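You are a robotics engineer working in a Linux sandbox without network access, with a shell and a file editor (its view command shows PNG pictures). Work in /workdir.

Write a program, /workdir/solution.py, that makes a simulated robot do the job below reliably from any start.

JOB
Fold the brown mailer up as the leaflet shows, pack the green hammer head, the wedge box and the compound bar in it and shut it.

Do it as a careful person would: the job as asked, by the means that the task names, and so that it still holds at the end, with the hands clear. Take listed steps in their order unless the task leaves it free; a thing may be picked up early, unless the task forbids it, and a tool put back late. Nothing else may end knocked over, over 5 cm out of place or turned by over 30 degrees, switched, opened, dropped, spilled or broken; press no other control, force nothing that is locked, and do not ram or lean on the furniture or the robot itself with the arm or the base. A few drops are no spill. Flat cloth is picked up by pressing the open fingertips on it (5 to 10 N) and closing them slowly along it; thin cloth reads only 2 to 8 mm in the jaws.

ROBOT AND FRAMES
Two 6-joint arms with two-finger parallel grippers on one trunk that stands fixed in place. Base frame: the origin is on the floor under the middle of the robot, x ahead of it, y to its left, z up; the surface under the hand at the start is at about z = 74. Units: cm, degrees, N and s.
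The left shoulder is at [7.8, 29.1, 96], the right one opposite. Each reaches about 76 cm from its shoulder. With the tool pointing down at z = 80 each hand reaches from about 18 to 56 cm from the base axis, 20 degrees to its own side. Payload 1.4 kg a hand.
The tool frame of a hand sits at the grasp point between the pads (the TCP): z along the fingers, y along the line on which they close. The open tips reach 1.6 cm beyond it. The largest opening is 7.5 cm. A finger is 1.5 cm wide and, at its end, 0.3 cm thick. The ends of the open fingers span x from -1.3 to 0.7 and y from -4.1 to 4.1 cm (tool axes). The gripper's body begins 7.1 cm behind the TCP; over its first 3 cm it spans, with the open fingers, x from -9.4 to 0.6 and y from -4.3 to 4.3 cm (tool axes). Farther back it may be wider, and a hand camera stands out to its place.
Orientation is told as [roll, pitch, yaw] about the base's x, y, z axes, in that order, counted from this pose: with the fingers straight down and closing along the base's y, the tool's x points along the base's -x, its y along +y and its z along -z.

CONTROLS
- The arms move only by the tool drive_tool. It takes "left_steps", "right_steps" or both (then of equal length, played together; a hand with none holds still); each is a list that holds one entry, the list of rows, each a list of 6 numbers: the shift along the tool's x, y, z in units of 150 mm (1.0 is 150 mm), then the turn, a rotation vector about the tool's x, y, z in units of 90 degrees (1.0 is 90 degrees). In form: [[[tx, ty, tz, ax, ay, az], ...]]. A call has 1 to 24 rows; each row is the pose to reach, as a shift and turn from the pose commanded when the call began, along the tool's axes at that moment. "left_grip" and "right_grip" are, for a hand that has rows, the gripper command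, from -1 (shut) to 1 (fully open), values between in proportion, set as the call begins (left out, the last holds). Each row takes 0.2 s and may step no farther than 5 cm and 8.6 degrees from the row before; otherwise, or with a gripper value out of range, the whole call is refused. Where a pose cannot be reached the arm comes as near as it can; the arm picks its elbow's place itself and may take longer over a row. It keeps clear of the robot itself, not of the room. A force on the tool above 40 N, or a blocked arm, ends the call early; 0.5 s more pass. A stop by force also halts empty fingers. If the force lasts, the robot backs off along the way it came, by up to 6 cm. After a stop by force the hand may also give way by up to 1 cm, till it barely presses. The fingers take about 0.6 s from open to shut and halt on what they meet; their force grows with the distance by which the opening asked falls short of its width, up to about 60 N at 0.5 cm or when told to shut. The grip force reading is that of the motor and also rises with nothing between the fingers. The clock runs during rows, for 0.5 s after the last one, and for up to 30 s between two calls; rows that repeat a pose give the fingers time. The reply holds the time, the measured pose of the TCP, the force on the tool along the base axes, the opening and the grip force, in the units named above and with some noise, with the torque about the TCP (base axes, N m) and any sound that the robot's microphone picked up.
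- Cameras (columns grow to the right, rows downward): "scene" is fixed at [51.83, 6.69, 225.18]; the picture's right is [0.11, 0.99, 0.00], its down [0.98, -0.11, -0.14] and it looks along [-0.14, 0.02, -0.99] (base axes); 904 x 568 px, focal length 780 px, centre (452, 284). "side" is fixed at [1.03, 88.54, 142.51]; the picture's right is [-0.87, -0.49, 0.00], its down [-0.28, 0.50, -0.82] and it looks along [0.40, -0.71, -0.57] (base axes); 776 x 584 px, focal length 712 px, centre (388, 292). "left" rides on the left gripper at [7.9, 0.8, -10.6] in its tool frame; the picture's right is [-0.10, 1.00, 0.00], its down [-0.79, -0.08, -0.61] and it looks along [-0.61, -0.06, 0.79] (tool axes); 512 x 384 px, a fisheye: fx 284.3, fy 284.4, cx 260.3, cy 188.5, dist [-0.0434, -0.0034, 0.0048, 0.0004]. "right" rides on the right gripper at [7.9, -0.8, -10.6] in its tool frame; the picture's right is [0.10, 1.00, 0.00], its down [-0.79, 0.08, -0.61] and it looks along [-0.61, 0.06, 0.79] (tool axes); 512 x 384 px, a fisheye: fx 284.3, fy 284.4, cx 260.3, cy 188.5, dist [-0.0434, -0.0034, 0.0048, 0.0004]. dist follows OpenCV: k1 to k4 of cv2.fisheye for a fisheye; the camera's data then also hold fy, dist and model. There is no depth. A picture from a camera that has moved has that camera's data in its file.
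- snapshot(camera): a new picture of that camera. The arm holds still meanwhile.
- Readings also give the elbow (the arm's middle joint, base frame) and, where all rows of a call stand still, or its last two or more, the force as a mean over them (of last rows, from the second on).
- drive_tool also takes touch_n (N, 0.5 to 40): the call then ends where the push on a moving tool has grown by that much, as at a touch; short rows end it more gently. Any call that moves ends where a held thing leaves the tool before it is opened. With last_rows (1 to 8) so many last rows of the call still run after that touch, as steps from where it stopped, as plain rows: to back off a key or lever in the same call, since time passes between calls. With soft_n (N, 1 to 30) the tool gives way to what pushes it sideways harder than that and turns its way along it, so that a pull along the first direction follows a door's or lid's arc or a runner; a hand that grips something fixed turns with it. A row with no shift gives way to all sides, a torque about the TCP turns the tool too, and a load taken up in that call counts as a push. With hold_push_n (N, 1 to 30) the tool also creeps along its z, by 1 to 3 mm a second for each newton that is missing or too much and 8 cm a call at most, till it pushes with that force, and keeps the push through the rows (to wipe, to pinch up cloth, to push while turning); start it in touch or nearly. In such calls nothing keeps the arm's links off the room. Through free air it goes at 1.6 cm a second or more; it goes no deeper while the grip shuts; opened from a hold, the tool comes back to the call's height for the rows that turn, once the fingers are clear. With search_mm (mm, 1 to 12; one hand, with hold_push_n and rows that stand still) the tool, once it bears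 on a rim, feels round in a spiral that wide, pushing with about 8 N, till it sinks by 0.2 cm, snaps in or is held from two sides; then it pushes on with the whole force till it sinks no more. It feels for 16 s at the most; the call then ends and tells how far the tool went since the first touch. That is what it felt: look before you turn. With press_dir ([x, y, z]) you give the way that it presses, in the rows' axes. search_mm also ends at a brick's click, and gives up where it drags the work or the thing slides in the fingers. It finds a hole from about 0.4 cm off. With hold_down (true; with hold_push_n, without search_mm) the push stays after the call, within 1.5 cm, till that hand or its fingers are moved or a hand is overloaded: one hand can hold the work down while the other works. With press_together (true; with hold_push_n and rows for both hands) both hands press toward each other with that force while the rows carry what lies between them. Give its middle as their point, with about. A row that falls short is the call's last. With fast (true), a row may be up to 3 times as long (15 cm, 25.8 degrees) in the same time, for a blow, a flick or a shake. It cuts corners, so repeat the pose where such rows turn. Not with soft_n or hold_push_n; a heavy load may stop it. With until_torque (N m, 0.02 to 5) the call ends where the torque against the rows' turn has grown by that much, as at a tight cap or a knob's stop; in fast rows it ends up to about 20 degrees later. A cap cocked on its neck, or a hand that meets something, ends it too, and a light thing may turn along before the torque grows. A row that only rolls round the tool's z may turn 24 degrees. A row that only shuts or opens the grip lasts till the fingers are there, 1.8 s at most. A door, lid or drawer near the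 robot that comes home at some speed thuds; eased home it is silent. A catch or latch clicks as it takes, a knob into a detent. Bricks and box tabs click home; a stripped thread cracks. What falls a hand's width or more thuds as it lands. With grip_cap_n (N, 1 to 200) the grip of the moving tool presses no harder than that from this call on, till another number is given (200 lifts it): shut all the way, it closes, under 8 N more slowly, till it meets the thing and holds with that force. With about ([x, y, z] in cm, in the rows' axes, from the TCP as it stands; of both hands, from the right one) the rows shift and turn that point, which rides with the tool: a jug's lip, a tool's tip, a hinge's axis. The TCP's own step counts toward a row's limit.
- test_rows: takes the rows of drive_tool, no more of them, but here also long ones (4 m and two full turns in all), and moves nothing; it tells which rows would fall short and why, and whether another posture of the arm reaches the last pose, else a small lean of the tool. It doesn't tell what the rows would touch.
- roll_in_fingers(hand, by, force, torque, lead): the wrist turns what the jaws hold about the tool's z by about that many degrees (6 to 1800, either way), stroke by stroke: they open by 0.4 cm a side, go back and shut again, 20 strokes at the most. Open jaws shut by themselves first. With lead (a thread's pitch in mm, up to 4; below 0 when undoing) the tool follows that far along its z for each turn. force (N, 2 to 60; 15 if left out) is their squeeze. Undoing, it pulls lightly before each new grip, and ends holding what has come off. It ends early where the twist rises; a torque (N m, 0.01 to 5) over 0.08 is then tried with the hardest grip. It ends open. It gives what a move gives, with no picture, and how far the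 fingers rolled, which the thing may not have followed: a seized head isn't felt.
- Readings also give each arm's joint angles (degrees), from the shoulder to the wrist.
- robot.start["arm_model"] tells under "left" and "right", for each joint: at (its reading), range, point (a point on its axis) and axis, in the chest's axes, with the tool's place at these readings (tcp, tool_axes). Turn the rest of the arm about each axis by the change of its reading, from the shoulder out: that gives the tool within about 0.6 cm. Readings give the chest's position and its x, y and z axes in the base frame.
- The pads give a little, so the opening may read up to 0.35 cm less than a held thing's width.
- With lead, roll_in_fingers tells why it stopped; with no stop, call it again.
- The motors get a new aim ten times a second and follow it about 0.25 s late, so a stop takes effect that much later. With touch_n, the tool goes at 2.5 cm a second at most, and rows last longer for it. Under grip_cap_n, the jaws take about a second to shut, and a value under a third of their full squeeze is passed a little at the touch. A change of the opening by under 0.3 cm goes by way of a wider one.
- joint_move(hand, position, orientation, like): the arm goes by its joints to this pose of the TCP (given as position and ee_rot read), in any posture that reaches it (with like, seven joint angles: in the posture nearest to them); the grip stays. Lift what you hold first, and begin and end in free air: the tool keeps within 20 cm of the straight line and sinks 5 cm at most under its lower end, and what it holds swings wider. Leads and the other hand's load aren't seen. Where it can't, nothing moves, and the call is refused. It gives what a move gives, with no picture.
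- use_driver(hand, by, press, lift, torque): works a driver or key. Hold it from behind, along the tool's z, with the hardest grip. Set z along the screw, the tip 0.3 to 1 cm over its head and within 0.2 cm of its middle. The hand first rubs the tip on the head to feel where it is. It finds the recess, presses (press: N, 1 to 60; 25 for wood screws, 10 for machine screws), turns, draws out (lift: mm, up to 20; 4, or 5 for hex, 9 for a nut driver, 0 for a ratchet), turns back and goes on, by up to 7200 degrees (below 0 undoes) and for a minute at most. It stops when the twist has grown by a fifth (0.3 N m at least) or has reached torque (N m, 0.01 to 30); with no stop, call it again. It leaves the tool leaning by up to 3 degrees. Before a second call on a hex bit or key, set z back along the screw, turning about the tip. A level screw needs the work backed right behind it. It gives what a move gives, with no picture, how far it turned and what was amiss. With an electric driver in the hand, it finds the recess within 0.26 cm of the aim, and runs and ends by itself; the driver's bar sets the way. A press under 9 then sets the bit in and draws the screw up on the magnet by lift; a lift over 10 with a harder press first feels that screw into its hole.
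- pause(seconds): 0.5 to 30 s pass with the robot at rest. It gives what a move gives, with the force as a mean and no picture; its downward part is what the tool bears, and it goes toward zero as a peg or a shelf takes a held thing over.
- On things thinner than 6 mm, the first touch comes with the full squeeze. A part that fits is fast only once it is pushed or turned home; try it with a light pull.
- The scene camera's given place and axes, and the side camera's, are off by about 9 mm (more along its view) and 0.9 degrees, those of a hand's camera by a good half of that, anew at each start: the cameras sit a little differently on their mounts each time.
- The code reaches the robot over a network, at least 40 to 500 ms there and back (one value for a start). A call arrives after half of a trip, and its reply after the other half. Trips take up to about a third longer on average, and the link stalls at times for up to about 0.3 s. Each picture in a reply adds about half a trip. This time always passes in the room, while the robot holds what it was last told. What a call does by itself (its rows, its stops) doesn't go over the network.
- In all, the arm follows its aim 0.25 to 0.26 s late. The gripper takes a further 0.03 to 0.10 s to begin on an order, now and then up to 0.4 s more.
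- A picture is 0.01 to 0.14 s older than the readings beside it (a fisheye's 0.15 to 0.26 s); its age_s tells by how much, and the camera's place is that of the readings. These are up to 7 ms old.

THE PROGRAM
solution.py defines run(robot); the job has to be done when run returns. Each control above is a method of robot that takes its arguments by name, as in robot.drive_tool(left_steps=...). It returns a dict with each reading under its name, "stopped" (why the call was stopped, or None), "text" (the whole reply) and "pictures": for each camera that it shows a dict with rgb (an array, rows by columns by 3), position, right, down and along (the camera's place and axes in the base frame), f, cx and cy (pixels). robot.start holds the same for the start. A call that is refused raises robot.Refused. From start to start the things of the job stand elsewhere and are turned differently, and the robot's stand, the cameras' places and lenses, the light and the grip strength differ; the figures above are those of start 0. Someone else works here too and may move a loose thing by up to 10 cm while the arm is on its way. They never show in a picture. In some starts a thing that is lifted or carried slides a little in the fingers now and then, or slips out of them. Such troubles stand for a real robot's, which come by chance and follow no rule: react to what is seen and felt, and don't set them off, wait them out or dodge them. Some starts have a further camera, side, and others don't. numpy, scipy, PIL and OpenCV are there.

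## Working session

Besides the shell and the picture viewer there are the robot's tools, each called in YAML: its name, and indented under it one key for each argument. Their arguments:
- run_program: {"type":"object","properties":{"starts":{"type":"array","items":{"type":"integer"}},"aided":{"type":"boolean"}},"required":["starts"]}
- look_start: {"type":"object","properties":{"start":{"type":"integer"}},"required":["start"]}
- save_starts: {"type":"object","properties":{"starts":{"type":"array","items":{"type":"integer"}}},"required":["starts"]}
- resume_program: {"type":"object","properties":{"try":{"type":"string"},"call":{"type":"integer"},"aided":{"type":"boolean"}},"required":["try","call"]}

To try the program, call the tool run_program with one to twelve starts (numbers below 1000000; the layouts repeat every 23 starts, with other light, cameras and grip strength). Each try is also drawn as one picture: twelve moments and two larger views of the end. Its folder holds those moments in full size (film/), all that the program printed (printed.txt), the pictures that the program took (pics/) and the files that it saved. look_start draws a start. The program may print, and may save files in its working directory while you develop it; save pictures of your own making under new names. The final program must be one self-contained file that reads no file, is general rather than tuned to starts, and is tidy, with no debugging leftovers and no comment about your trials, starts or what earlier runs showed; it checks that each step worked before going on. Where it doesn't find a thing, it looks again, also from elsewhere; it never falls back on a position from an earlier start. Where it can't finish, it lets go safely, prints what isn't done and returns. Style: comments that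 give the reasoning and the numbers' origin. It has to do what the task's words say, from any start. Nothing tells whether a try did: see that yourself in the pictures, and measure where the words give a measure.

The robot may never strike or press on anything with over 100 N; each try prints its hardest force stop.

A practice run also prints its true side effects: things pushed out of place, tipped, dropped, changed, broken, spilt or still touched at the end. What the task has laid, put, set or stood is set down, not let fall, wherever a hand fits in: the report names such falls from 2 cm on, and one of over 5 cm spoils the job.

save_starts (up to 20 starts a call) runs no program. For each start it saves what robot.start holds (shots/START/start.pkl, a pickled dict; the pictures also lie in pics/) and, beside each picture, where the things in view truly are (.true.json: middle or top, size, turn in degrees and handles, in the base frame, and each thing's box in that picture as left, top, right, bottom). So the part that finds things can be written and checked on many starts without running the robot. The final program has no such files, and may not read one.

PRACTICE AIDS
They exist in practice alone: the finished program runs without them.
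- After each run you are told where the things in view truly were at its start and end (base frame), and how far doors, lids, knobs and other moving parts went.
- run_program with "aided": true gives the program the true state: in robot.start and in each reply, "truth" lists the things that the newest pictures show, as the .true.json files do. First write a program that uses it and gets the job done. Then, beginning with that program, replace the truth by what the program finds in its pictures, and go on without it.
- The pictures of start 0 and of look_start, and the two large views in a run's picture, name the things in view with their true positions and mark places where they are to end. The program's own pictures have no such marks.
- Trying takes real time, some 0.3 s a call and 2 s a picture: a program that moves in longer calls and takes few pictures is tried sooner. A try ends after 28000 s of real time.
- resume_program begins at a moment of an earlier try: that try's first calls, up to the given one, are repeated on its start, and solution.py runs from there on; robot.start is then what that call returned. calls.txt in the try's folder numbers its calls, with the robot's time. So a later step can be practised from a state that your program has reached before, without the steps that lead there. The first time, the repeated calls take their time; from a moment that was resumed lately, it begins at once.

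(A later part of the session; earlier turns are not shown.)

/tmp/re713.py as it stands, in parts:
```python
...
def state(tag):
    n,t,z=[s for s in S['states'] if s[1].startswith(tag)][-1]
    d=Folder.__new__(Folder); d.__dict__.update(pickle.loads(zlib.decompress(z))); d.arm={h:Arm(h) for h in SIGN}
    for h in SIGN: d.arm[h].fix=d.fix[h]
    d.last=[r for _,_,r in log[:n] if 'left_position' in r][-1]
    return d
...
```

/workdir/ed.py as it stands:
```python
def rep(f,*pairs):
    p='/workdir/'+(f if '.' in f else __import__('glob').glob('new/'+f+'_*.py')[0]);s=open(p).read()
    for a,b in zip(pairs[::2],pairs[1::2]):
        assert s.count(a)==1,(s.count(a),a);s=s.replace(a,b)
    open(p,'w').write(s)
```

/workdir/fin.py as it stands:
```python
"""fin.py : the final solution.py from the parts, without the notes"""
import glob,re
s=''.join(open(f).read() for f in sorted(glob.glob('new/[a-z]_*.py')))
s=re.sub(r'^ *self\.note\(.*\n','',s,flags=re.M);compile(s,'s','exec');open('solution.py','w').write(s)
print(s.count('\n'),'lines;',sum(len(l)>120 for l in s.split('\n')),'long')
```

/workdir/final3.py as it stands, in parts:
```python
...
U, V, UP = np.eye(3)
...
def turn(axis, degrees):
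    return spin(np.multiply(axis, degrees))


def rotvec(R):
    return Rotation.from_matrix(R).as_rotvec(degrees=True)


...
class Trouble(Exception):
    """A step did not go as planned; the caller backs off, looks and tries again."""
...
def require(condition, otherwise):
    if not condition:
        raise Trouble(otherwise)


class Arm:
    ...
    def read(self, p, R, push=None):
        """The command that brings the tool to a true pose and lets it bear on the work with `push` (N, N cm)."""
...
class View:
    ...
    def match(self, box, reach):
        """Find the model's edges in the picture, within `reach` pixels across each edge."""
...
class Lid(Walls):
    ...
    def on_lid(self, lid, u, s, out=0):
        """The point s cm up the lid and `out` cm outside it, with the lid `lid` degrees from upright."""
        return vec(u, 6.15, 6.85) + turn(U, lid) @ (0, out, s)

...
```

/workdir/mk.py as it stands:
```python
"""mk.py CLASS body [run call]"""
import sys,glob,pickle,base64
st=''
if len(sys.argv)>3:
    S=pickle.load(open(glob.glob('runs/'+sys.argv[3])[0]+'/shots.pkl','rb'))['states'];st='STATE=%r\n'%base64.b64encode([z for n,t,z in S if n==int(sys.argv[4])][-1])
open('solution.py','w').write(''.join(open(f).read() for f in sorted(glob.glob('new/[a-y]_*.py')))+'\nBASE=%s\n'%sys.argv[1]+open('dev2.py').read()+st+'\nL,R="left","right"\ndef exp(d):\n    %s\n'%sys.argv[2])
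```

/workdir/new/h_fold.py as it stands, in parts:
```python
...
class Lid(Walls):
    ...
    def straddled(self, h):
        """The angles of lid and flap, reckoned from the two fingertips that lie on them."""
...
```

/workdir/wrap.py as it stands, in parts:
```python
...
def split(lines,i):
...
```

resume_program:
  try: "107_start713"
  call: 620
  aided: true

```text
start 713: the program ran to its end; ended at 800 s after 80 calls; force stops 0; side effects: none; picture: runs/115_start713/film.png
truly, at the start (base frame, cm): brown mailer middle [31.3, 12.7, 74.1], turned -129.0 degrees; green hammer head middle [29.9, 43.0, 75.1], turned 113.0 degrees; brown mailer inside top [31.7, 12.5, 74.3], turned -129.0 degrees; wedge box middle [34.5, -12.6, 74.9], turned -58.0 degrees; compound bar middle [36.4, -35.3, 74.9], turned -57.0 degrees; brown mailer right lid wing middle [38.7, -8.3, 74.1], turned to 0.0 degrees (shut 90.0, open 0.0); brown mailer right back ear middle [30.6, -3.1, 74.1], turned to 0.0 degrees (shut 90.0, open 0.0); brown mailer right wall top middle [20.4, -0.8, 74.1], turned to 0.0 degrees (shut 90.0, open 0.0); brown mailer right inner wall middle [18.1, -3.6, 74.1], turned to 0.0 degrees (shut 90.0, open 0.0); brown mailer front wall middle [24.0, 18.7, 74.1], turned to 0.0 degrees (shut 90.0, open 0.0); brown mailer right outer wall middle [22.7, 2.0, 74.1], turned to 0.0 degrees (shut 90.0, open 0.0); brown mailer lid middle [46.0, 0.9, 74.1], turned to -0.0 degrees (shut 90.0, open 0.0); brown mailer back wall middle [38.8, 6.7, 74.1], turned to -0.0 degrees (shut 90.0, open 0.0); brown mailer left front ear middle [32.1, 28.5, 74.1], turned to -0.0 degrees (shut 90.0, open 0.0); brown mailer left outer wall middle [39.9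, 23.4, 74.1], turned to 0.0 degrees (shut 90.0, open 0.0); brown mailer right front ear middle [16.0, 8.7, 74.1], turned to -0.0 degrees (shut 90.0, open 0.0)
truly, at the end (base frame, cm): brown mailer middle [38.4, -0.1, 74.1], turned -90.0 degrees; brown mailer inside top [38.8, -0.1, 74.3], turned -90.0 degrees; wedge box middle [38.9, -0.2, 75.2], turned -178.0 degrees; compound bar middle [39.2, -4.9, 75.2], turned 0.0 degrees; brown mailer right wall top middle [38.4, -10.2, 80.9], turned to 83.5 degrees (shut 90.0, open 0.0); brown mailer left wall top middle [38.5, 9.9, 80.9], turned to 82.8 degrees (shut 90.0, open 0.0); brown mailer right front ear middle [34.8, -10.1, 77.6], turned to 89.5 degrees (shut 90.0, open 0.0); brown mailer right outer wall middle [38.4, -10.5, 77.5], turned to 89.6 degrees (shut 90.0, open 0.0); brown mailer right inner wall middle [38.4, -9.8, 77.6], turned to 95.9 degrees (shut 90.0, open 0.0); brown mailer left front ear middle [34.8, 9.9, 77.6], turned to 89.5 degrees (shut 90.0, open 0.0); brown mailer left outer wall middle [38.5, 10.2, 77.5], turned to 89.6 degrees (shut 90.0, open 0.0); brown mailer left lid wing middle [38.5, 9.1, 78.1], turned to 89.3 degrees (shut 90.0, open 0.0); brown mailer left inner wall middle [38.5, 9.5, 77.6], turned to 96.6 degrees (shut 90.0, open 0.0); brown mailer lid middle [38.5, -0.1, 80.6], turned to 91.1 degrees (shut 90.0, open 0.0); brown mailer front wall middle [32.0, -0.1, 77.5], turned to 85.2 degrees (shut 90.0, open 0.0); brown mailer tuck flap middle [32.5, -0.1, 77.4], turned to 88.5 degrees (shut 90.0, open 0.0)
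truly, parts that move: brown mailer right lid wing turns from 90 (shut) to 0 (open) degrees: 0 at the start, 0 to 90.1 on the way, 89.4 at the end; brown mailer right back ear turns from 90 (shut) to 0 (open) degrees: 0 at the start, 0 to 89.6 on the way, 89.5 at the end; brown mailer right wall top turns from 90 (shut) to 0 (open) degrees: 0 at the start, 0 to 83.5 on the way, 83.5 at the end; brown mailer right inner wall turns from 90 (shut) to 0 (open) degrees: 0 at the start, 0 to 97.5 on the way, 95.9 at the end; brown mailer front wall turns from 90 (shut) to 0 (open) degrees: 0 at the start, 0 to 86.7 on the way, 85.2 at the end; brown mailer right outer wall turns from 90 (shut) to 0 (open) degrees: 0 at the start, 0 to 89.6 on the way, 89.6 at the end; brown mailer lid turns from 90 (shut) to 0 (open) degrees: -0 at the start, -0 to 91.1 on the way, 91.1 at the end; brown mailer back wall turns from 90 (shut) to 0 (open) degrees: -0 at the start, -0 to 91.1 on the way, 91.1 at the end
  SEE 13 0.94 | t800 38.4 -0.1 -90
```

```bash
cd /workdir && cp final3.py solution.py; cut -c1-170 runs/115_start713/notes.txt
```

```text
  SEE 0 0.94 | t747 36.8 -7.1 -102 fr=87 ba=84 li=10 fl=75 Rfe=90 Rbe=90 Rw=90 Rr=82 Rl=97 Rg=89 Lfe=90 Lbe=90 Lw=90 Lr=82 Ll=99 Lg=89
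#5 close
  SEE 1 0.95 | t762 38.5 0 -90
#19 shut
  s1 [-0.4 -0.4  0.2] [-0.2 -0.2  0.2] 7.23 | t774  li=26 fl=96
  s1 [-0.2 -0.8  1. ] [-0.  -0.4  0.4] 5.95 | t776  li=30 fl=103
  s2 30 29.15 102.96 [-0.1 -0.8  1.6] [-0.1  0.   0.3] 5.94 | t779  ba=87 li=34 fl=105
  s2 38 39.52 97.93 [ 0.  -0.   2.1] [-0.1  0.3  0.3] 5.95 | t780  ba=90 li=39
  s2 44 44.84 98.7 [0.1 0.6 2.6] [-0.2  0.3  0.3] 5.96 | t783  li=44 Ll=97
  s2 51 50.15 103.04 [0.  0.2 3.2] [-0.3 -0.1  0.3] 5.96 | t784  li=51 fl=109
  s2 56 54.21 102.07 [-0.2  0.3  3.3] [-0.3 -0.1  0.1] 5.97 | t786  li=54
  s2 62 58.96 104.5 [-0.3 -0.3  3.6] [-0.2 -0.2  0. ] 5.97 | t787  li=60 fl=111
  s2 66 62.62 104.43 [-0.5 -0.8  3.7] [-0.2 -0.2 -0. ] 5.97 | t788  li=63
  s4 [-0.6  1.1  1.6] 5.97 | t790  li=85 fl=93
  s5 [-0.9  0.5  0.5] 7.5 | t793  li=91 fl=88
  SEE 13 0.94 | t800 38.4 -0.1 -90
```

```bash
cd /workdir && cat > /tmp/f1.py <<'E'
exec(open('/tmp/re713.py').read().split("if __name__")[0])
d=state('shut'); d.box.update(x=38.5,y=-0.4,yaw=-89.3)
for aim,p,r,w in ((22,[39.94,0.38,90.8],[19,-30.2,82.4],7.24),(30,[38.94,0.47,90.02],[8.5,-27.6,87.8],5.93),(62,[35.51,1.2,87.67],[-29.2,-27.5,102.9],5.98),(66,[35.08,1.26,86.99],[-33.2,-26.9,104.3],5.99)):
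    d.last={**d.last,'right_position':p,'right_ee_rot':r,'right_gripper_width':w}; print(aim,np.round(d.straddled('right'),1))
E
python3 /tmp/f1.py; cat runs/0[6-9]*/notes.txt runs/1*/notes.txt 2>/dev/null | awk '$1=="s2" && $2>=51 {d=int($2-$3); c[d]++} END{for(k in c) print k, c[k]}' | sort -n | tr '\n' ';'
python3 mk.py Folder "d.forget(SIGN); d.see(); d.achieve('shut the lid', lambda t: d.is_shut(), d.close)" 109_start713 597
```

```text
22 [14.5 98. ]
30 [ 25.9 106. ]
62 [ 48.3 112.3]
66 [ 53.3 112.2]
0 1;1 1;2 12;3 35;4 16;5 11;6 11;7 11;8 11;9 8;10 2;11 6;12 2;13 1;14 1;15 2;16 1;
```

resume_program:
  try: "107_start713"
  call: 590
  aided: true

```text
start 713: the program ran to its end; ended at 743 s after 33 calls; force stops 0; side effects: none; picture: runs/116_start713/film.png
truly, at the start (base frame, cm): brown mailer middle [31.3, 12.7, 74.1], turned -129.0 degrees; green hammer head middle [29.9, 43.0, 75.1], turned 113.0 degrees; brown mailer inside top [31.7, 12.5, 74.3], turned -129.0 degrees; wedge box middle [34.5, -12.6, 74.9], turned -58.0 degrees; compound bar middle [36.4, -35.3, 74.9], turned -57.0 degrees; brown mailer right lid wing middle [38.7, -8.3, 74.1], turned to 0.0 degrees (shut 90.0, open 0.0); brown mailer right back ear middle [30.6, -3.1, 74.1], turned to 0.0 degrees (shut 90.0, open 0.0); brown mailer right wall top middle [20.4, -0.8, 74.1], turned to 0.0 degrees (shut 90.0, open 0.0); brown mailer right inner wall middle [18.1, -3.6, 74.1], turned to 0.0 degrees (shut 90.0, open 0.0); brown mailer front wall middle [24.0, 18.7, 74.1], turned to 0.0 degrees (shut 90.0, open 0.0); brown mailer right outer wall middle [22.7, 2.0, 74.1], turned to 0.0 degrees (shut 90.0, open 0.0); brown mailer lid middle [46.0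, 0.9, 74.1], turned to -0.0 degrees (shut 90.0, open 0.0); brown mailer back wall middle [38.8, 6.7, 74.1], turned to -0.0 degrees (shut 90.0, open 0.0); brown mailer left front ear middle [32.1, 28.5, 74.1], turned to -0.0 degrees (shut 90.0, open 0.0); brown mailer left outer wall middle [39.9, 23.4, 74.1], turned to 0.0 degrees (shut 90.0, open 0.0); brown mailer right front ear middle [16.0, 8.7, 74.1], turned to -0.0 degrees (shut 90.0, open 0.0)
truly, at the end (base frame, cm): brown mailer middle [38.4, 0.1, 74.1], turned -89.0 degrees; green hammer head middle [37.3, 4.9, 75.4], turned 91.0 degrees; brown mailer inside top [38.8, 0.1, 74.3], turned -89.0 degrees; wedge box middle [38.6, 0.2, 75.2], turned -178.0 degrees; compound bar middle [39.1, -4.6, 75.2], turned 3.0 degrees; brown mailer right wall top middle [38.6, -10.0, 80.9], turned to 81.7 degrees (shut 90.0, open 0.0); brown mailer left wall top middle [38.2, 10.1, 80.9], turned to 81.6 degrees (shut 90.0, open 0.0); brown mailer right outer wall middle [38.6, -10.3, 77.5], turned to 89.6 degrees (shut 90.0, open 0.0); brown mailer right inner wall middle [38.6, -9.6, 77.6], turned to 97.6 degrees (shut 90.0, open 0.0); brown mailer right lid wing middle [38.6, -9.1, 78.1], turned to 90.1 degrees (shut 90.0, open 0.0); brown mailer left front ear middle [34.6, 10.0, 77.5], turned to 89.5 degrees (shut 90.0, open 0.0); brown mailer left outer wall middle [38.2, 10.4, 77.5], turned to 89.6 degrees (shut 90.0, open 0.0); brown mailer left inner wall middle [38.2, 9.7, 77.7], turned to 97.8 degrees (shut 90.0, open 0.0); brown mailer left lid wing middle [38.3, 9.3, 78.1], turned to 90.0 degrees (shut 90.0, open 0.0); brown mailer right back ear middle [41.9, -9.9, 77.3], turned to 89.6 degrees (shut 90.0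, open 0.0); brown mailer left back ear middle [41.5, 10.1, 77.3], turned to 89.6 degrees (shut 90.0, open 0.0)
truly, parts that move: brown mailer right lid wing turns from 90 (shut) to 0 (open) degrees: 0 at the start, 0 to 171.1 on the way, 90.1 at the end; brown mailer right back ear turns from 90 (shut) to 0 (open) degrees: 0 at the start, -8.8 to 141.7 on the way, 89.6 at the end; brown mailer right wall top turns from 90 (shut) to 0 (open) degrees: 0 at the start, -0.1 to 99.2 on the way, 81.7 at the end; brown mailer right inner wall turns from 90 (shut) to 0 (open) degrees: 0 at the start, 0 to 100 on the way, 97.6 at the end; brown mailer front wall turns from 90 (shut) to 0 (open) degrees: 0 at the start, 0 to 139.5 on the way, 86.7 at the end; brown mailer right outer wall turns from 90 (shut) to 0 (open) degrees: 0 at the start, 0 to 90.4 on the way, 89.6 at the end; brown mailer lid turns from 90 (shut) to 0 (open) degrees: -0 at the start, -2.7 to 91.1 on the way, 91.1 at the end; brown mailer back wall turns from 90 (shut) to 0 (open) degrees: -0 at the start, -0.1 to 140.7 on the way, 91.1 at the end
  SEE 1 0.95 | t742 38.4 0.1 -89
```

```bash
cd /workdir && cp final3.py solution.py; cut -c1-170 runs/116_start713/notes.txt
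```

```text
  SEE 0 0.94 | t708 38.8 0.1 -88 fr=86 ba=88 Rfe=90 Rbe=90 Rw=90 Rr=81 Rl=98 Rg=90 Lfe=90 Lbe=90 Lw=90 Lr=81 Ll=98 Lg=90
#5 close
#5 shut
  s1 [-0.2  0.2  1.2] [-0.2  0.   0.3] 7.24 | t722 
  s1 [ 0.1 -0.4  2.1] [-0.1 -0.4  0.5] 5.91 | t723 
  s2 30 25.69 107.17 [ 0.  -1.2  2.6] [-0.2 -0.4  0.2] 5.95 | t726 
  s2 38 33.3 106.8 [ 0.  -2.   3.1] [-0.1 -0.4  0.1] 6.01 | t727 
  s2 44 39.65 105.6 [-0.1 -2.7  3.3] [-0.2 -0.3  0.1] 6.04 | t729 
  s2 51 46.07 104.31 [-0.4 -3.   3.1] [-0.1 -0.3 -0.1] 6.04 | t730 
  s2 56 50.81 104.48 [-0.8 -3.1  2.6] [-0.1 -0.3 -0.2] 6.04 | t731 
  s2 62 56.33 104.25 [-1.4 -2.9  1.7] [-0.1 -0.2 -0.3] 6.05 | t732 
  s2 66 61.46 103.54 [-1.8 -2.7  1.1] [-0.1 -0.2 -0.2] 6.04 | t732 
  s4 [-0.4  1.   1.4] 5.99 | t734 
  s5 [-0.8  0.5  0.4] 7.46 | t736 
  SEE 1 0.95 | t742 38.4 0.1 -89
```

```bash
cd /workdir && python3 - <<'E'
import glob,itertools,collections
c=collections.defaultdict(list)
for f in sorted(glob.glob('runs/09[0-9]_start*/calls.txt')+glob.glob('runs/10[5-7]_start*/calls.txt')):
    k=[l.split()[-1] for l in open(f)]
    if len(k)<520: continue
    g=[len(list(v)) for n,v in itertools.groupby(k[-70:]) if n=='drive_tool']
    c[max(g)].append(f.split('/')[1])
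for n in sorted(c): print(n,len(c[n]),c[n][:6])
E
```

```text
3 1 ['093_start506']
20 63 ['090_start11011', '090_start12012', '090_start13013', '090_start14014', '090_start15015', '090_start16016']
21 2 ['091_start33033', '107_start710']
22 1 ['107_start713']
```

```bash
cd /workdir && cat > /tmp/e2.py <<'E'
from ed import rep
rep('h', '''                # A free lid trails the aim by 3 to 7 degrees. With more, a wing has caught or the box is sliding.
                require(lid < 51 or felt > lid - 16 and flap < 116, "the lid does not come down")
''', '''                require(lid < 51 or felt > 32 and flap < 116, "the lid does not come down")
''', '''                if self.straddled(h)[0] > 64:
                    break
''', '''                if self.straddled(h)[0] > 64:
                    break
            else:
                raise Trouble("the flap does not go in")
''')
E
PYTHONPATH=. python3 /tmp/e2.py && python3 mk.py Folder "d.forget(SIGN); d.jaws={'left':0,'right':6}; d.box.update(x=38.5,y=-0.4,yaw=-89.3); d.note('felt',*d.straddled(R)); d.expect({'lid':37,'flap':62}); d.retreat(); d.see(); d.achieve('shut the lid', lambda t: d.is_shut(), d.close)" 109_start713 597
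```

```text
(no output)
```

resume_program:
  try: "107_start713"
  call: 612
  aided: true

```text
start 713: the program ran to its end; ended at 791 s after 50 calls; force stops 0; side effects: none; picture: runs/117_start713/film.png
truly, at the start (base frame, cm): brown mailer middle [31.3, 12.7, 74.1], turned -129.0 degrees; green hammer head middle [29.9, 43.0, 75.1], turned 113.0 degrees; brown mailer inside top [31.7, 12.5, 74.3], turned -129.0 degrees; wedge box middle [34.5, -12.6, 74.9], turned -58.0 degrees; compound bar middle [36.4, -35.3, 74.9], turned -57.0 degrees; brown mailer right lid wing middle [38.7, -8.3, 74.1], turned to 0.0 degrees (shut 90.0, open 0.0); brown mailer right back ear middle [30.6, -3.1, 74.1], turned to 0.0 degrees (shut 90.0, open 0.0); brown mailer right wall top middle [20.4, -0.8, 74.1], turned to 0.0 degrees (shut 90.0, open 0.0); brown mailer right inner wall middle [18.1, -3.6, 74.1], turned to 0.0 degrees (shut 90.0, open 0.0); brown mailer front wall middle [24.0, 18.7, 74.1], turned to 0.0 degrees (shut 90.0, open 0.0); brown mailer right outer wall middle [22.7, 2.0, 74.1], turned to 0.0 degrees (shut 90.0, open 0.0); brown mailer lid middle [46.0, 0.9, 74.1], turned to -0.0 degrees (shut 90.0, open 0.0); brown mailer back wall middle [38.8, 6.7, 74.1], turned to -0.0 degrees (shut 90.0, open 0.0); brown mailer left front ear middle [32.1, 28.5, 74.1], turned to -0.0 degrees (shut 90.0, open 0.0); brown mailer left outer wall middle [39.9, 23.4, 74.1], turned to 0.0 degrees (shut 90.0, open 0.0); brown mailer right front ear middle [16.0, 8.7, 74.1], turned to -0.0 degrees (shut 90.0, open 0.0)
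truly, at the end (base frame, cm): brown mailer middle [38.2, -0.3, 74.1], turned -90.0 degrees; brown mailer inside top [38.6, -0.3, 74.3], turned -90.0 degrees; wedge box middle [38.1, 0.5, 75.2], turned 180.0 degrees; compound bar middle [38.7, -4.6, 75.2], turned -1.0 degrees; brown mailer right wall top middle [38.2, -10.4, 80.9], turned to 83.3 degrees (shut 90.0, open 0.0); brown mailer left wall top middle [38.3, 9.7, 80.9], turned to 82.8 degrees (shut 90.0, open 0.0); brown mailer right front ear middle [34.5, -10.3, 77.6], turned to 89.5 degrees (shut 90.0, open 0.0); brown mailer right outer wall middle [38.2, -10.7, 77.5], turned to 89.6 degrees (shut 90.0, open 0.0); brown mailer right inner wall middle [38.2, -10.0, 77.6], turned to 96.1 degrees (shut 90.0, open 0.0); brown mailer left front ear middle [34.6, 9.7, 77.6], turned to 89.5 degrees (shut 90.0, open 0.0); brown mailer left outer wall middle [38.3, 10.0, 77.5], turned to 89.6 degrees (shut 90.0, open 0.0); brown mailer left lid wing middle [38.3, 8.9, 78.2], turned to 89.5 degrees (shut 90.0, open 0.0); brown mailer left inner wall middle [38.3, 9.3, 77.6], turned to 96.6 degrees (shut 90.0, open 0.0); brown mailer lid middle [38.3, -0.3, 80.7], turned to 90.1 degrees (shut 90.0, open 0.0); brown mailer tuck flap middle [32.3, -0.3, 77.6], turned to 89.3 degrees (shut 90.0, open 0.0); brown mailer front wall middle [31.8, -0.3, 77.5], turned to 85.4 degrees (shut 90.0, open 0.0)
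truly, parts that move: brown mailer right lid wing turns from 90 (shut) to 0 (open) degrees: 0 at the start, 0 to 90.1 on the way, 89.6 at the end; brown mailer right back ear turns from 90 (shut) to 0 (open) degrees: 0 at the start, 0 to 89.6 on the way, 89.6 at the end; brown mailer right wall top turns from 90 (shut) to 0 (open) degrees: 0 at the start, 0 to 83.3 on the way, 83.3 at the end; brown mailer right inner wall turns from 90 (shut) to 0 (open) degrees: 0 at the start, 0 to 97.6 on the way, 96.1 at the end; brown mailer front wall turns from 90 (shut) to 0 (open) degrees: 0 at the start, 0 to 86.7 on the way, 85.4 at the end; brown mailer right outer wall turns from 90 (shut) to 0 (open) degrees: 0 at the start, 0 to 89.6 on the way, 89.6 at the end; brown mailer lid turns from 90 (shut) to 0 (open) degrees: -0 at the start, -0 to 91.1 on the way, 90.1 at the end; brown mailer back wall turns from 90 (shut) to 0 (open) degrees: -0 at the start, -0 to 91.2 on the way, 91.1 at the end
  SEE 2 0.94 | t790 38.2 -0.3 -90 li=90 fl=89 Lr=83 Ll=97
```

```bash
cd /workdir && cp final3.py solution.py; cut -c1-170 runs/117_start713/notes.txt
```

```text
  felt 52.38 120.24 | t736  fr=86 ba=88 Rfe=90 Rbe=90 Rw=90 Rr=82 Rl=98 Rg=93 Lfe=90 Lbe=90 Lw=90 Lr=81 Ll=99 Lg=93
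  SEE 0 0.94 | t745 35 -8.6 -99 ba=86 li=13 fl=68 Rg=90 Lg=90
#9 close
  SEE 1 0.95 | t759 38.4 0 -90
#22 shut
  s1 [-0.3 -0.7  1.2] [-0.2 -0.2  0.3] 6.96 | t771 
  s1 [-0.2 -1.3  1.7] [-0.  -0.5  0.2] 6.03 | t772 
  s2 30 26.49 105.98 [-0.1 -2.   2.4] [-0.1 -0.3  0.3] 6.03 | t774 
  s2 38 36.24 102.72 [ 0.  -2.1  3. ] [-0.1 -0.1  0.2] 6.04 | t775 
  s2 44 44.18 97.69 [ 0.  -1.2  3.1] [-0.1  0.3  0.2] 6.04 | t777 
  s2 51 50.29 99.61 [-0.1 -0.8  3.3] [-0.2  0.1  0.2] 6.03 | t778 
  s2 56 53.85 102.37 [-0.1 -0.9  3.6] [-0.2 -0.1  0.1] 6.03 | t778 
  s2 62 57.13 105.79 [-0.2 -1.6  3.7] [-0.1 -0.4 -0.1] 6.03 | t779 
  s2 66 60.66 106.47 [-0.3 -2.5  3.8] [-0.1 -0.4 -0.2] 6.04 | t780 
  s4 [-0.6  1.   1.6] 6.01 | t782 
  s5 [-0.9  0.5  0.5] 7.47 | t784 
  SEE 2 0.94 | t790 38.2 -0.3 -90 li=90 fl=89 Lr=83 Ll=97
```

```bash
cd /workdir && cat > /tmp/e3.py <<'E'
from ed import rep
rep('c', '''looks and tries again."""

    pass
''', '''looks and tries again."""
''', '''            steps = {h
                     + "_steps": [[np.r_[S.T @ (p - q) / 15, rotvec(S.T @ R) / 90].tolist() for p, R in poses[h][:24]]]
                     for h, (q, S) in self.order.items() if h in poses}
''', '''            steps = {h + "_steps": [[np.r_[S.T @ (p - q) / 15, rotvec(S.T @ R) / 90].tolist()
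                                     for p, R in poses[h][:24]]]
                     for h, (q, S) in self.order.items() if h in poses}
''')
rep('h', '''            return self.on_lid(rest + lean, 9.2,
                               6.8) + 4.4 * along - 0.3 * normal + width / 2 * turn(UP, -8) @ V, R, push, 1.5
''', '''            finger = self.on_lid(rest + lean, 9.2, 6.8) + 4.4 * along - 0.3 * normal
            return finger + width / 2 * turn(UP, -8) @ V, R, push, 1.5
''')
E
PYTHONPATH=. python3 /tmp/e3.py && python3 fin.py && diff final3.py solution.py; python3 - <<'E'
L=open('solution.py').read().split('\n')
import re
for i,l in enumerate(L):
    if re.match(r'\s{12,}(\+|-|\*|/|@|and|or) ',l): print(i+1,L[i-1]); print(i+1,l)
E
grep -n -i -E "start [0-9]|trial|debug|earlier run|truth|pickle|open\(" solution.py
```

```text
2128 lines; 0 long
265,266d264
<     pass
< 
404,405c402,403
<             steps = {h
<                      + "_steps": [[np.r_[S.T @ (p - q) / 15, rotvec(S.T @ R) / 90].tolist() for p, R in poses[h][:24]]]
---
>             steps = {h + "_steps": [[np.r_[S.T @ (p - q) / 15, rotvec(S.T @ R) / 90].tolist()
>                                      for p, R in poses[h][:24]]]
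1870,1871c1868,1869
<             return self.on_lid(rest + lean, 9.2,
<                                6.8) + 4.4 * along - 0.3 * normal + width / 2 * turn(UP, -8) @ V, R, push, 1.5
---
>             finger = self.on_lid(rest + lean, 9.2, 6.8) + 4.4 * along - 0.3 * normal
>             return finger + width / 2 * turn(UP, -8) @ V, R, push, 1.5
1966c1964
<                 require(lid < 51 or felt > 32 and flap < 116, "a wing does not go in")
---
>                 require(lid < 51 or felt > 32 and flap < 116, "the lid does not come down")
1989a1988,1989
>             else:
>                 raise Trouble("the flap does not go in")
2096a2097,2100
>             self.goal = "shut the lid"
>             # The left hand only gets behind the box near its station.
>             if not self.lies_at(self.station(38, 0, -90), 2.5, 5):
>                 self.bring("left", 38, 0, -90)
2100d2103
<         self.goal = "shut the lid"
188     beads((5.2, 0, 4.3), (7.6, 0, 7.3), 3.6) + beads((2.1, 0, 3.9), (7.4, 0, 3.5), 2.4)
188                                      + beads((0.4, -1.8, 0.5), (0.4, 1.8, 0.5), 3.6),
729:    def cost(trial):
730:        return blotches(patches, trial) + sum(min(abs(trial[k] - expected[k]) / (2 if k in unsure else 1), 25)
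736:        for trial in [{**box, key: value} for value in values]:
737:            if (value := cost(trial)) < least:
738:                box, least, better = trial, value, True
758:        def misfit(trial):
759:            return np.concatenate([view.misfit(trial, match) for view, match in zip(views, matches)])
```

```bash
cd /workdir && cp solution.py final4.py && rm -rf new_final4 && cp -r new new_final4 && wc -l solution.py && python3 -c "import ast;ast.parse(open('solution.py').read())" && diff final3.py final4.py | head -120
```

```text
2128 solution.py
265,266d264
<     pass
< 
404,405c402,403
<             steps = {h
<                      + "_steps": [[np.r_[S.T @ (p - q) / 15, rotvec(S.T @ R) / 90].tolist() for p, R in poses[h][:24]]]
---
>             steps = {h + "_steps": [[np.r_[S.T @ (p - q) / 15, rotvec(S.T @ R) / 90].tolist()
>                                      for p, R in poses[h][:24]]]
1870,1871c1868,1869
<             return self.on_lid(rest + lean, 9.2,
<                                6.8) + 4.4 * along - 0.3 * normal + width / 2 * turn(UP, -8) @ V, R, push, 1.5
---
>             finger = self.on_lid(rest + lean, 9.2, 6.8) + 4.4 * along - 0.3 * normal
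>             return finger + width / 2 * turn(UP, -8) @ V, R, push, 1.5
1966c1964
<                 require(lid < 51 or felt > 32 and flap < 116, "a wing does not go in")
---
>                 require(lid < 51 or felt > 32 and flap < 116, "the lid does not come down")
1989a1988,1989
>             else:
>                 raise Trouble("the flap does not go in")
2096a2097,2100
>             self.goal = "shut the lid"
>             # The left hand only gets behind the box near its station.
>             if not self.lies_at(self.station(38, 0, -90), 2.5, 5):
>                 self.bring("left", 38, 0, -90)
2100d2103
<         self.goal = "shut the lid"
```

run_program:
  starts: [800,801,802,803,804,805,806,807,808,809,810,811]

```text
start 800: the program ran to its end; ended at 979 s after 719 calls; force stops 3, the hardest at 45 N; side effects: none; picture: runs/118_start800/film.png
truly, at the start (base frame, cm): brown mailer middle [37.3, -3.6, 74.1], turned -98.0 degrees; green hammer head middle [37.7, 41.1, 75.1], turned 177.0 degrees; brown mailer inside top [37.7, -3.7, 74.3], turned -98.0 degrees; wedge box middle [49.4, -35.2, 74.9], turned -61.0 degrees; compound bar middle [31.2, -35.1, 74.9], turned -4.0 degrees; brown mailer left front ear middle [29.7, 10.3, 74.1], turned to -0.0 degrees (shut 90.0, open 0.0); brown mailer left outer wall middle [39.1, 10.0, 74.1], turned to 0.0 degrees (shut 90.0, open 0.0); brown mailer left wall top middle [39.6, 13.6, 74.1], turned to 0.0 degrees (shut 90.0, open 0.0); brown mailer left inner wall middle [40.1, 17.2, 74.1], turned to 0.0 degrees (shut 90.0, open 0.0); brown mailer front wall middle [27.9, -2.3, 74.1], turned to 0.0 degrees (shut 90.0, open 0.0); brown mailer left back ear middle [48.3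, 7.8, 74.1], turned to 0.0 degrees (shut 90.0, open 0.0); brown mailer right front ear middle [26.3, -15.0, 74.1], turned to -0.0 degrees (shut 90.0, open 0.0); brown mailer right outer wall middle [35.4, -17.2, 74.1], turned to 0.0 degrees (shut 90.0, open 0.0); brown mailer right wall top middle [34.9, -20.8, 74.1], turned to 0.0 degrees (shut 90.0, open 0.0); brown mailer right inner wall middle [34.4, -24.4, 74.1], turned to 0.0 degrees (shut 90.0, open 0.0); brown mailer back wall middle [46.7, -4.9, 74.1], turned to -0.0 degrees (shut 90.0, open 0.0)
truly, at the end (base frame, cm): brown mailer left wall top middle [38.1, 10.1, 80.9], turned to 82.1 degrees (shut 90.0, open 0.0); brown mailer right wall top middle [38.0, -10.0, 80.9], turned to 81.8 degrees (shut 90.0, open 0.0); brown mailer left front ear middle [34.5, 10.1, 77.5], turned to 89.5 degrees (shut 90.0, open 0.0); brown mailer left outer wall middle [38.1, 10.4, 77.5], turned to 89.6 degrees (shut 90.0, open 0.0); brown mailer right front ear middle [34.4, -10.0, 77.5], turned to 89.5 degrees (shut 90.0, open 0.0); brown mailer left inner wall middle [38.1, 9.7, 77.6], turned to 97.3 degrees (shut 90.0, open 0.0); brown mailer right outer wall middle [38.0, -10.3, 77.5], turned to 89.6 degrees (shut 90.0, open 0.0); brown mailer right inner wall middle [38.0, -9.6, 77.6], turned to 97.6 degrees (shut 90.0, open 0.0); brown mailer right lid wing middle [38.1, -9.1, 78.1], turned to 91.3 degrees (shut 90.0, open 0.0); brown mailer lid middle [38.1, 0.0, 80.6], turned to 91.1 degrees (shut 90.0, open 0.0); brown mailer front wall middle [31.7, 0.1, 77.5], turned to 86.7 degrees (shut 90.0, open 0.0); brown mailer tuck flap middle [32.2, 0.1, 77.4], turned to 88.5 degrees (shut 90.0, open 0.0); brown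 mailer back wall middle [44.1, 0.0, 77.5], turned to 91.1 degrees (shut 90.0, open 0.0); leaflet middle [75.9, 28.4, 87.3], turned -78.0 degrees
truly, parts that move: brown mailer left front ear turns from 90 (shut) to 0 (open) degrees: -0 at the start, -5.1 to 150.8 on the way, 89.5 at the end; brown mailer left outer wall turns from 90 (shut) to 0 (open) degrees: 0 at the start, -0.1 to 90.4 on the way, 89.6 at the end; brown mailer left wall top turns from 90 (shut) to 0 (open) degrees: 0 at the start, -0.1 to 100.1 on the way, 82.1 at the end; brown mailer left inner wall turns from 90 (shut) to 0 (open) degrees: 0 at the start, 0 to 103.5 on the way, 97.3 at the end; brown mailer front wall turns from 90 (shut) to 0 (open) degrees: 0 at the start, 0 to 139.8 on the way, 86.7 at the end; brown mailer left back ear turns from 90 (shut) to 0 (open) degrees: 0 at the start, -10.7 to 143.2 on the way, 89.6 at the end; brown mailer right front ear turns from 90 (shut) to 0 (open) degrees: -0 at the start, -5.1 to 152.2 on the way, 89.5 at the end; brown mailer right outer wall turns from 90 (shut) to 0 (open) degrees: 0 at the start, 0 to 90.4 on the way, 89.6 at the end
Trouble with the step 'lock the first side': stopped in row 5 (right hand): the force on the tool passed its limit at 44 N (the readings are from after the stop); the commanded pose is now the measured one.
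Trouble with the step 'pack the wedge box': stopped in row 9 (right hand): the held thing left the tool; the commanded pose is now the measured one.
The mailer is folded, packed and shut.

start 801: the program ran to its end; ended at 877 s after 766 calls; force stops 1, the hardest at 40 N; side effects: none; picture: runs/118_start801/film.png
truly, at the start (base frame, cm): brown mailer middle [42.3, 14.7, 74.1], turned -99.0 degrees; green hammer head middle [51.3, 56.0, 75.1], turned -101.0 degrees; brown mailer inside top [42.6, 14.6, 74.3], turned -99.0 degrees; wedge box middle [46.0, -28.4, 74.9], turned -73.0 degrees; compound bar middle [35.8, -15.5, 74.9], turned -172.0 degrees; brown mailer front wall middle [32.9, 16.1, 74.1], turned to 0.0 degrees (shut 90.0, open 0.0); brown mailer left front ear middle [34.9, 28.7, 74.1], turned to -0.0 degrees (shut 90.0, open 0.0); brown mailer right front ear middle [31.1, 3.5, 74.1], turned to -0.0 degrees (shut 90.0, open 0.0); brown mailer left outer wall middle [44.3, 28.2, 74.1], turned to 0.0 degrees (shut 90.0, open 0.0); brown mailer right outer wall middle [40.2, 1.1, 74.1], turned to 0.0 degrees (shut 90.0, open 0.0); brown mailer left wall top middle [44.9, 31.9, 74.1], turned to 0.0 degrees (shut 90.0, open 0.0); brown mailer right wall top middle [39.7, -2.5, 74.1], turned to 0.0 degrees (shut 90.0, open 0.0); brown mailer back wall middle [51.7, 13.3, 74.1], turned to -0.0 degrees (shut 90.0, open 0.0); brown mailer left inner wall middle [45.4, 35.5, 74.1], turned to 0.0 degrees (shut 90.0, open 0.0); brown mailer right inner wall middle [39.1, -6.1, 74.1], turned to 0.0 degrees (shut 90.0, open 0.0); brown mailer left back ear middle [53.4, 25.9, 74.1], turned to 0.0 degrees (shut 90.0, open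 0.0)
truly, at the end (base frame, cm): brown mailer right wall top middle [37.6, -10.8, 80.9], turned to 82.6 degrees (shut 90.0, open 0.0); brown mailer left wall top middle [37.9, 9.2, 80.9], turned to 80.4 degrees (shut 90.0, open 0.0); brown mailer right front ear middle [34.0, -10.8, 77.5], turned to 89.5 degrees (shut 90.0, open 0.0); brown mailer right outer wall middle [37.6, -11.2, 77.5], turned to 89.6 degrees (shut 90.0, open 0.0); brown mailer right inner wall middle [37.6, -10.5, 77.6], turned to 96.7 degrees (shut 90.0, open 0.0); brown mailer left front ear middle [34.3, 9.2, 77.5], turned to 89.5 degrees (shut 90.0, open 0.0); brown mailer left outer wall middle [37.9, 9.5, 77.5], turned to 89.7 degrees (shut 90.0, open 0.0); brown mailer left inner wall middle [37.9, 8.8, 77.7], turned to 98.9 degrees (shut 90.0, open 0.0); brown mailer left lid wing middle [37.9, 8.1, 78.1], turned to 96.1 degrees (shut 90.0, open 0.0); brown mailer lid middle [37.7, -0.8, 80.6], turned to 91.1 degrees (shut 90.0, open 0.0); brown mailer front wall middle [31.4, -0.7, 77.5], turned to 86.7 degrees (shut 90.0, open 0.0); brown mailer tuck flap middle [31.8, -0.7, 77.4], turned to 88.5 degrees (shut 90.0, open 0.0); brown mailer back wall middle [43.8, -0.9, 77.5], turned to 91.1 degrees (shut 90.0, open 0.0)
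truly, parts that move: brown mailer front wall turns from 90 (shut) to 0 (open) degrees: 0 at the start, 0 to 140.1 on the way, 86.7 at the end; brown mailer left front ear turns from 90 (shut) to 0 (open) degrees: -0 at the start, -4.6 to 148.5 on the way, 89.5 at the end; brown mailer right front ear turns from 90 (shut) to 0 (open) degrees: -0 at the start, -4.6 to 149.5 on the way, 89.5 at the end; brown mailer left outer wall turns from 90 (shut) to 0 (open) degrees: 0 at the start, -0.1 to 90.4 on the way, 89.7 at the end; brown mailer right outer wall turns from 90 (shut) to 0 (open) degrees: 0 at the start, 0 to 90.5 on the way, 89.6 at the end; brown mailer left wall top turns from 90 (shut) to 0 (open) degrees: 0 at the start, -0.1 to 98 on the way, 80.4 at the end; brown mailer right wall top turns from 90 (shut) to 0 (open) degrees: 0 at the start, 0 to 99.3 on the way, 82.6 at the end; brown mailer back wall turns from 90 (shut) to 0 (open) degrees: -0 at the start, -0.1 to 140.9 on the way, 91.1 at the end
Trouble with the step 'clear the compound bar away': the fingers closed to 0.0 cm on the compound bar.
Trouble with the step 'fold the back': the lid slipped off the fingers.
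The mailer is folded, packed and shut.

start 802: the program ran to its end; ended at 1039 s after 677 calls; force stops 0; side effects: none; picture: runs/118_start802/film.png
truly, at the start (base frame, cm): brown mailer middle [45.3, 4.7, 74.1], turned -4.0 degrees; green hammer head middle [29.6, 45.5, 75.1], turned -117.0 degrees; brown mailer inside top [45.4, 5.1, 74.3], turned -4.0 degrees; wedge box middle [39.9, -21.1, 74.9], turned 35.0 degrees; compound bar middle [45.9, -30.2, 74.9], turned 70.0 degrees; brown mailer left back ear middle [33.2, 14.8, 74.1], turned to 0.0 degrees (shut 90.0, open 0.0); brown mailer left outer wall middle [31.7, 5.5, 74.1], turned to 0.0 degrees (shut 90.0, open 0.0); brown mailer left wall top middle [28.0, 5.8, 74.1], turned to 0.0 degrees (shut 90.0, open 0.0); brown mailer left front ear middle [32.0, -3.9, 74.1], turned to -0.0 degrees (shut 90.0, open 0.0); brown mailer left inner wall middle [24.4, 6.0, 74.1], turned to 0.0 degrees (shut 90.0, open 0.0); brown mailer left lid wing middle [34.9, 24.3, 74.1], turned to 0.0 degrees (shut 90.0, open 0.0); brown mailer front wall middle [44.7, -4.8, 74.1], turned to 0.0 degrees (shut 90.0, open 0.0); brown mailer back wall middle [46.0, 14.2, 74.1], turned to -0.0 degrees (shut 90.0, open 0.0); brown mailer lid middle [46.6, 23.5, 74.1], turned to -0.0 degrees (shut 90.0, open 0.0); brown mailer right front ear middle [57.5, -5.5, 74.1], turned to -0.0 degrees (shut 90.0, open 0.0); brown mailer tuck flap middle [47.1, 32.4, 74.1], turned to -0.0 degrees (shut 90.0, open 0.0)
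truly, at the end (base frame, cm): brown mailer right wall top middle [38.3, -10.6, 80.9], turned to 81.3 degrees (shut 90.0, open 0.0); brown mailer left wall top middle [38.4, 9.4, 80.9], turned to 82.0 degrees (shut 90.0, open 0.0); brown mailer right front ear middle [34.7, -10.6, 77.5], turned to 89.5 degrees (shut 90.0, open 0.0); brown mailer right outer wall middle [38.3, -11.0, 77.5], turned to 89.6 degrees (shut 90.0, open 0.0); brown mailer left front ear middle [34.8, 9.4, 77.5], turned to 89.5 degrees (shut 90.0, open 0.0); brown mailer left outer wall middle [38.4, 9.7, 77.5], turned to 89.6 degrees (shut 90.0, open 0.0); brown mailer right inner wall middle [38.3, -10.2, 77.7], turned to 98.0 degrees (shut 90.0, open 0.0); brown mailer left inner wall middle [38.4, 9.0, 77.6], turned to 97.3 degrees (shut 90.0, open 0.0); brown mailer lid middle [38.4, -0.6, 80.6], turned to 91.1 degrees (shut 90.0, open 0.0); brown mailer front wall middle [32.0, -0.6, 77.5], turned to 86.3 degrees (shut 90.0, open 0.0); brown mailer tuck flap middle [32.5, -0.6, 77.4], turned to 88.5 degrees (shut 90.0, open 0.0); brown mailer back wall middle [44.4, -0.6, 77.5], turned to 91.1 degrees (shut 90.0, open 0.0)
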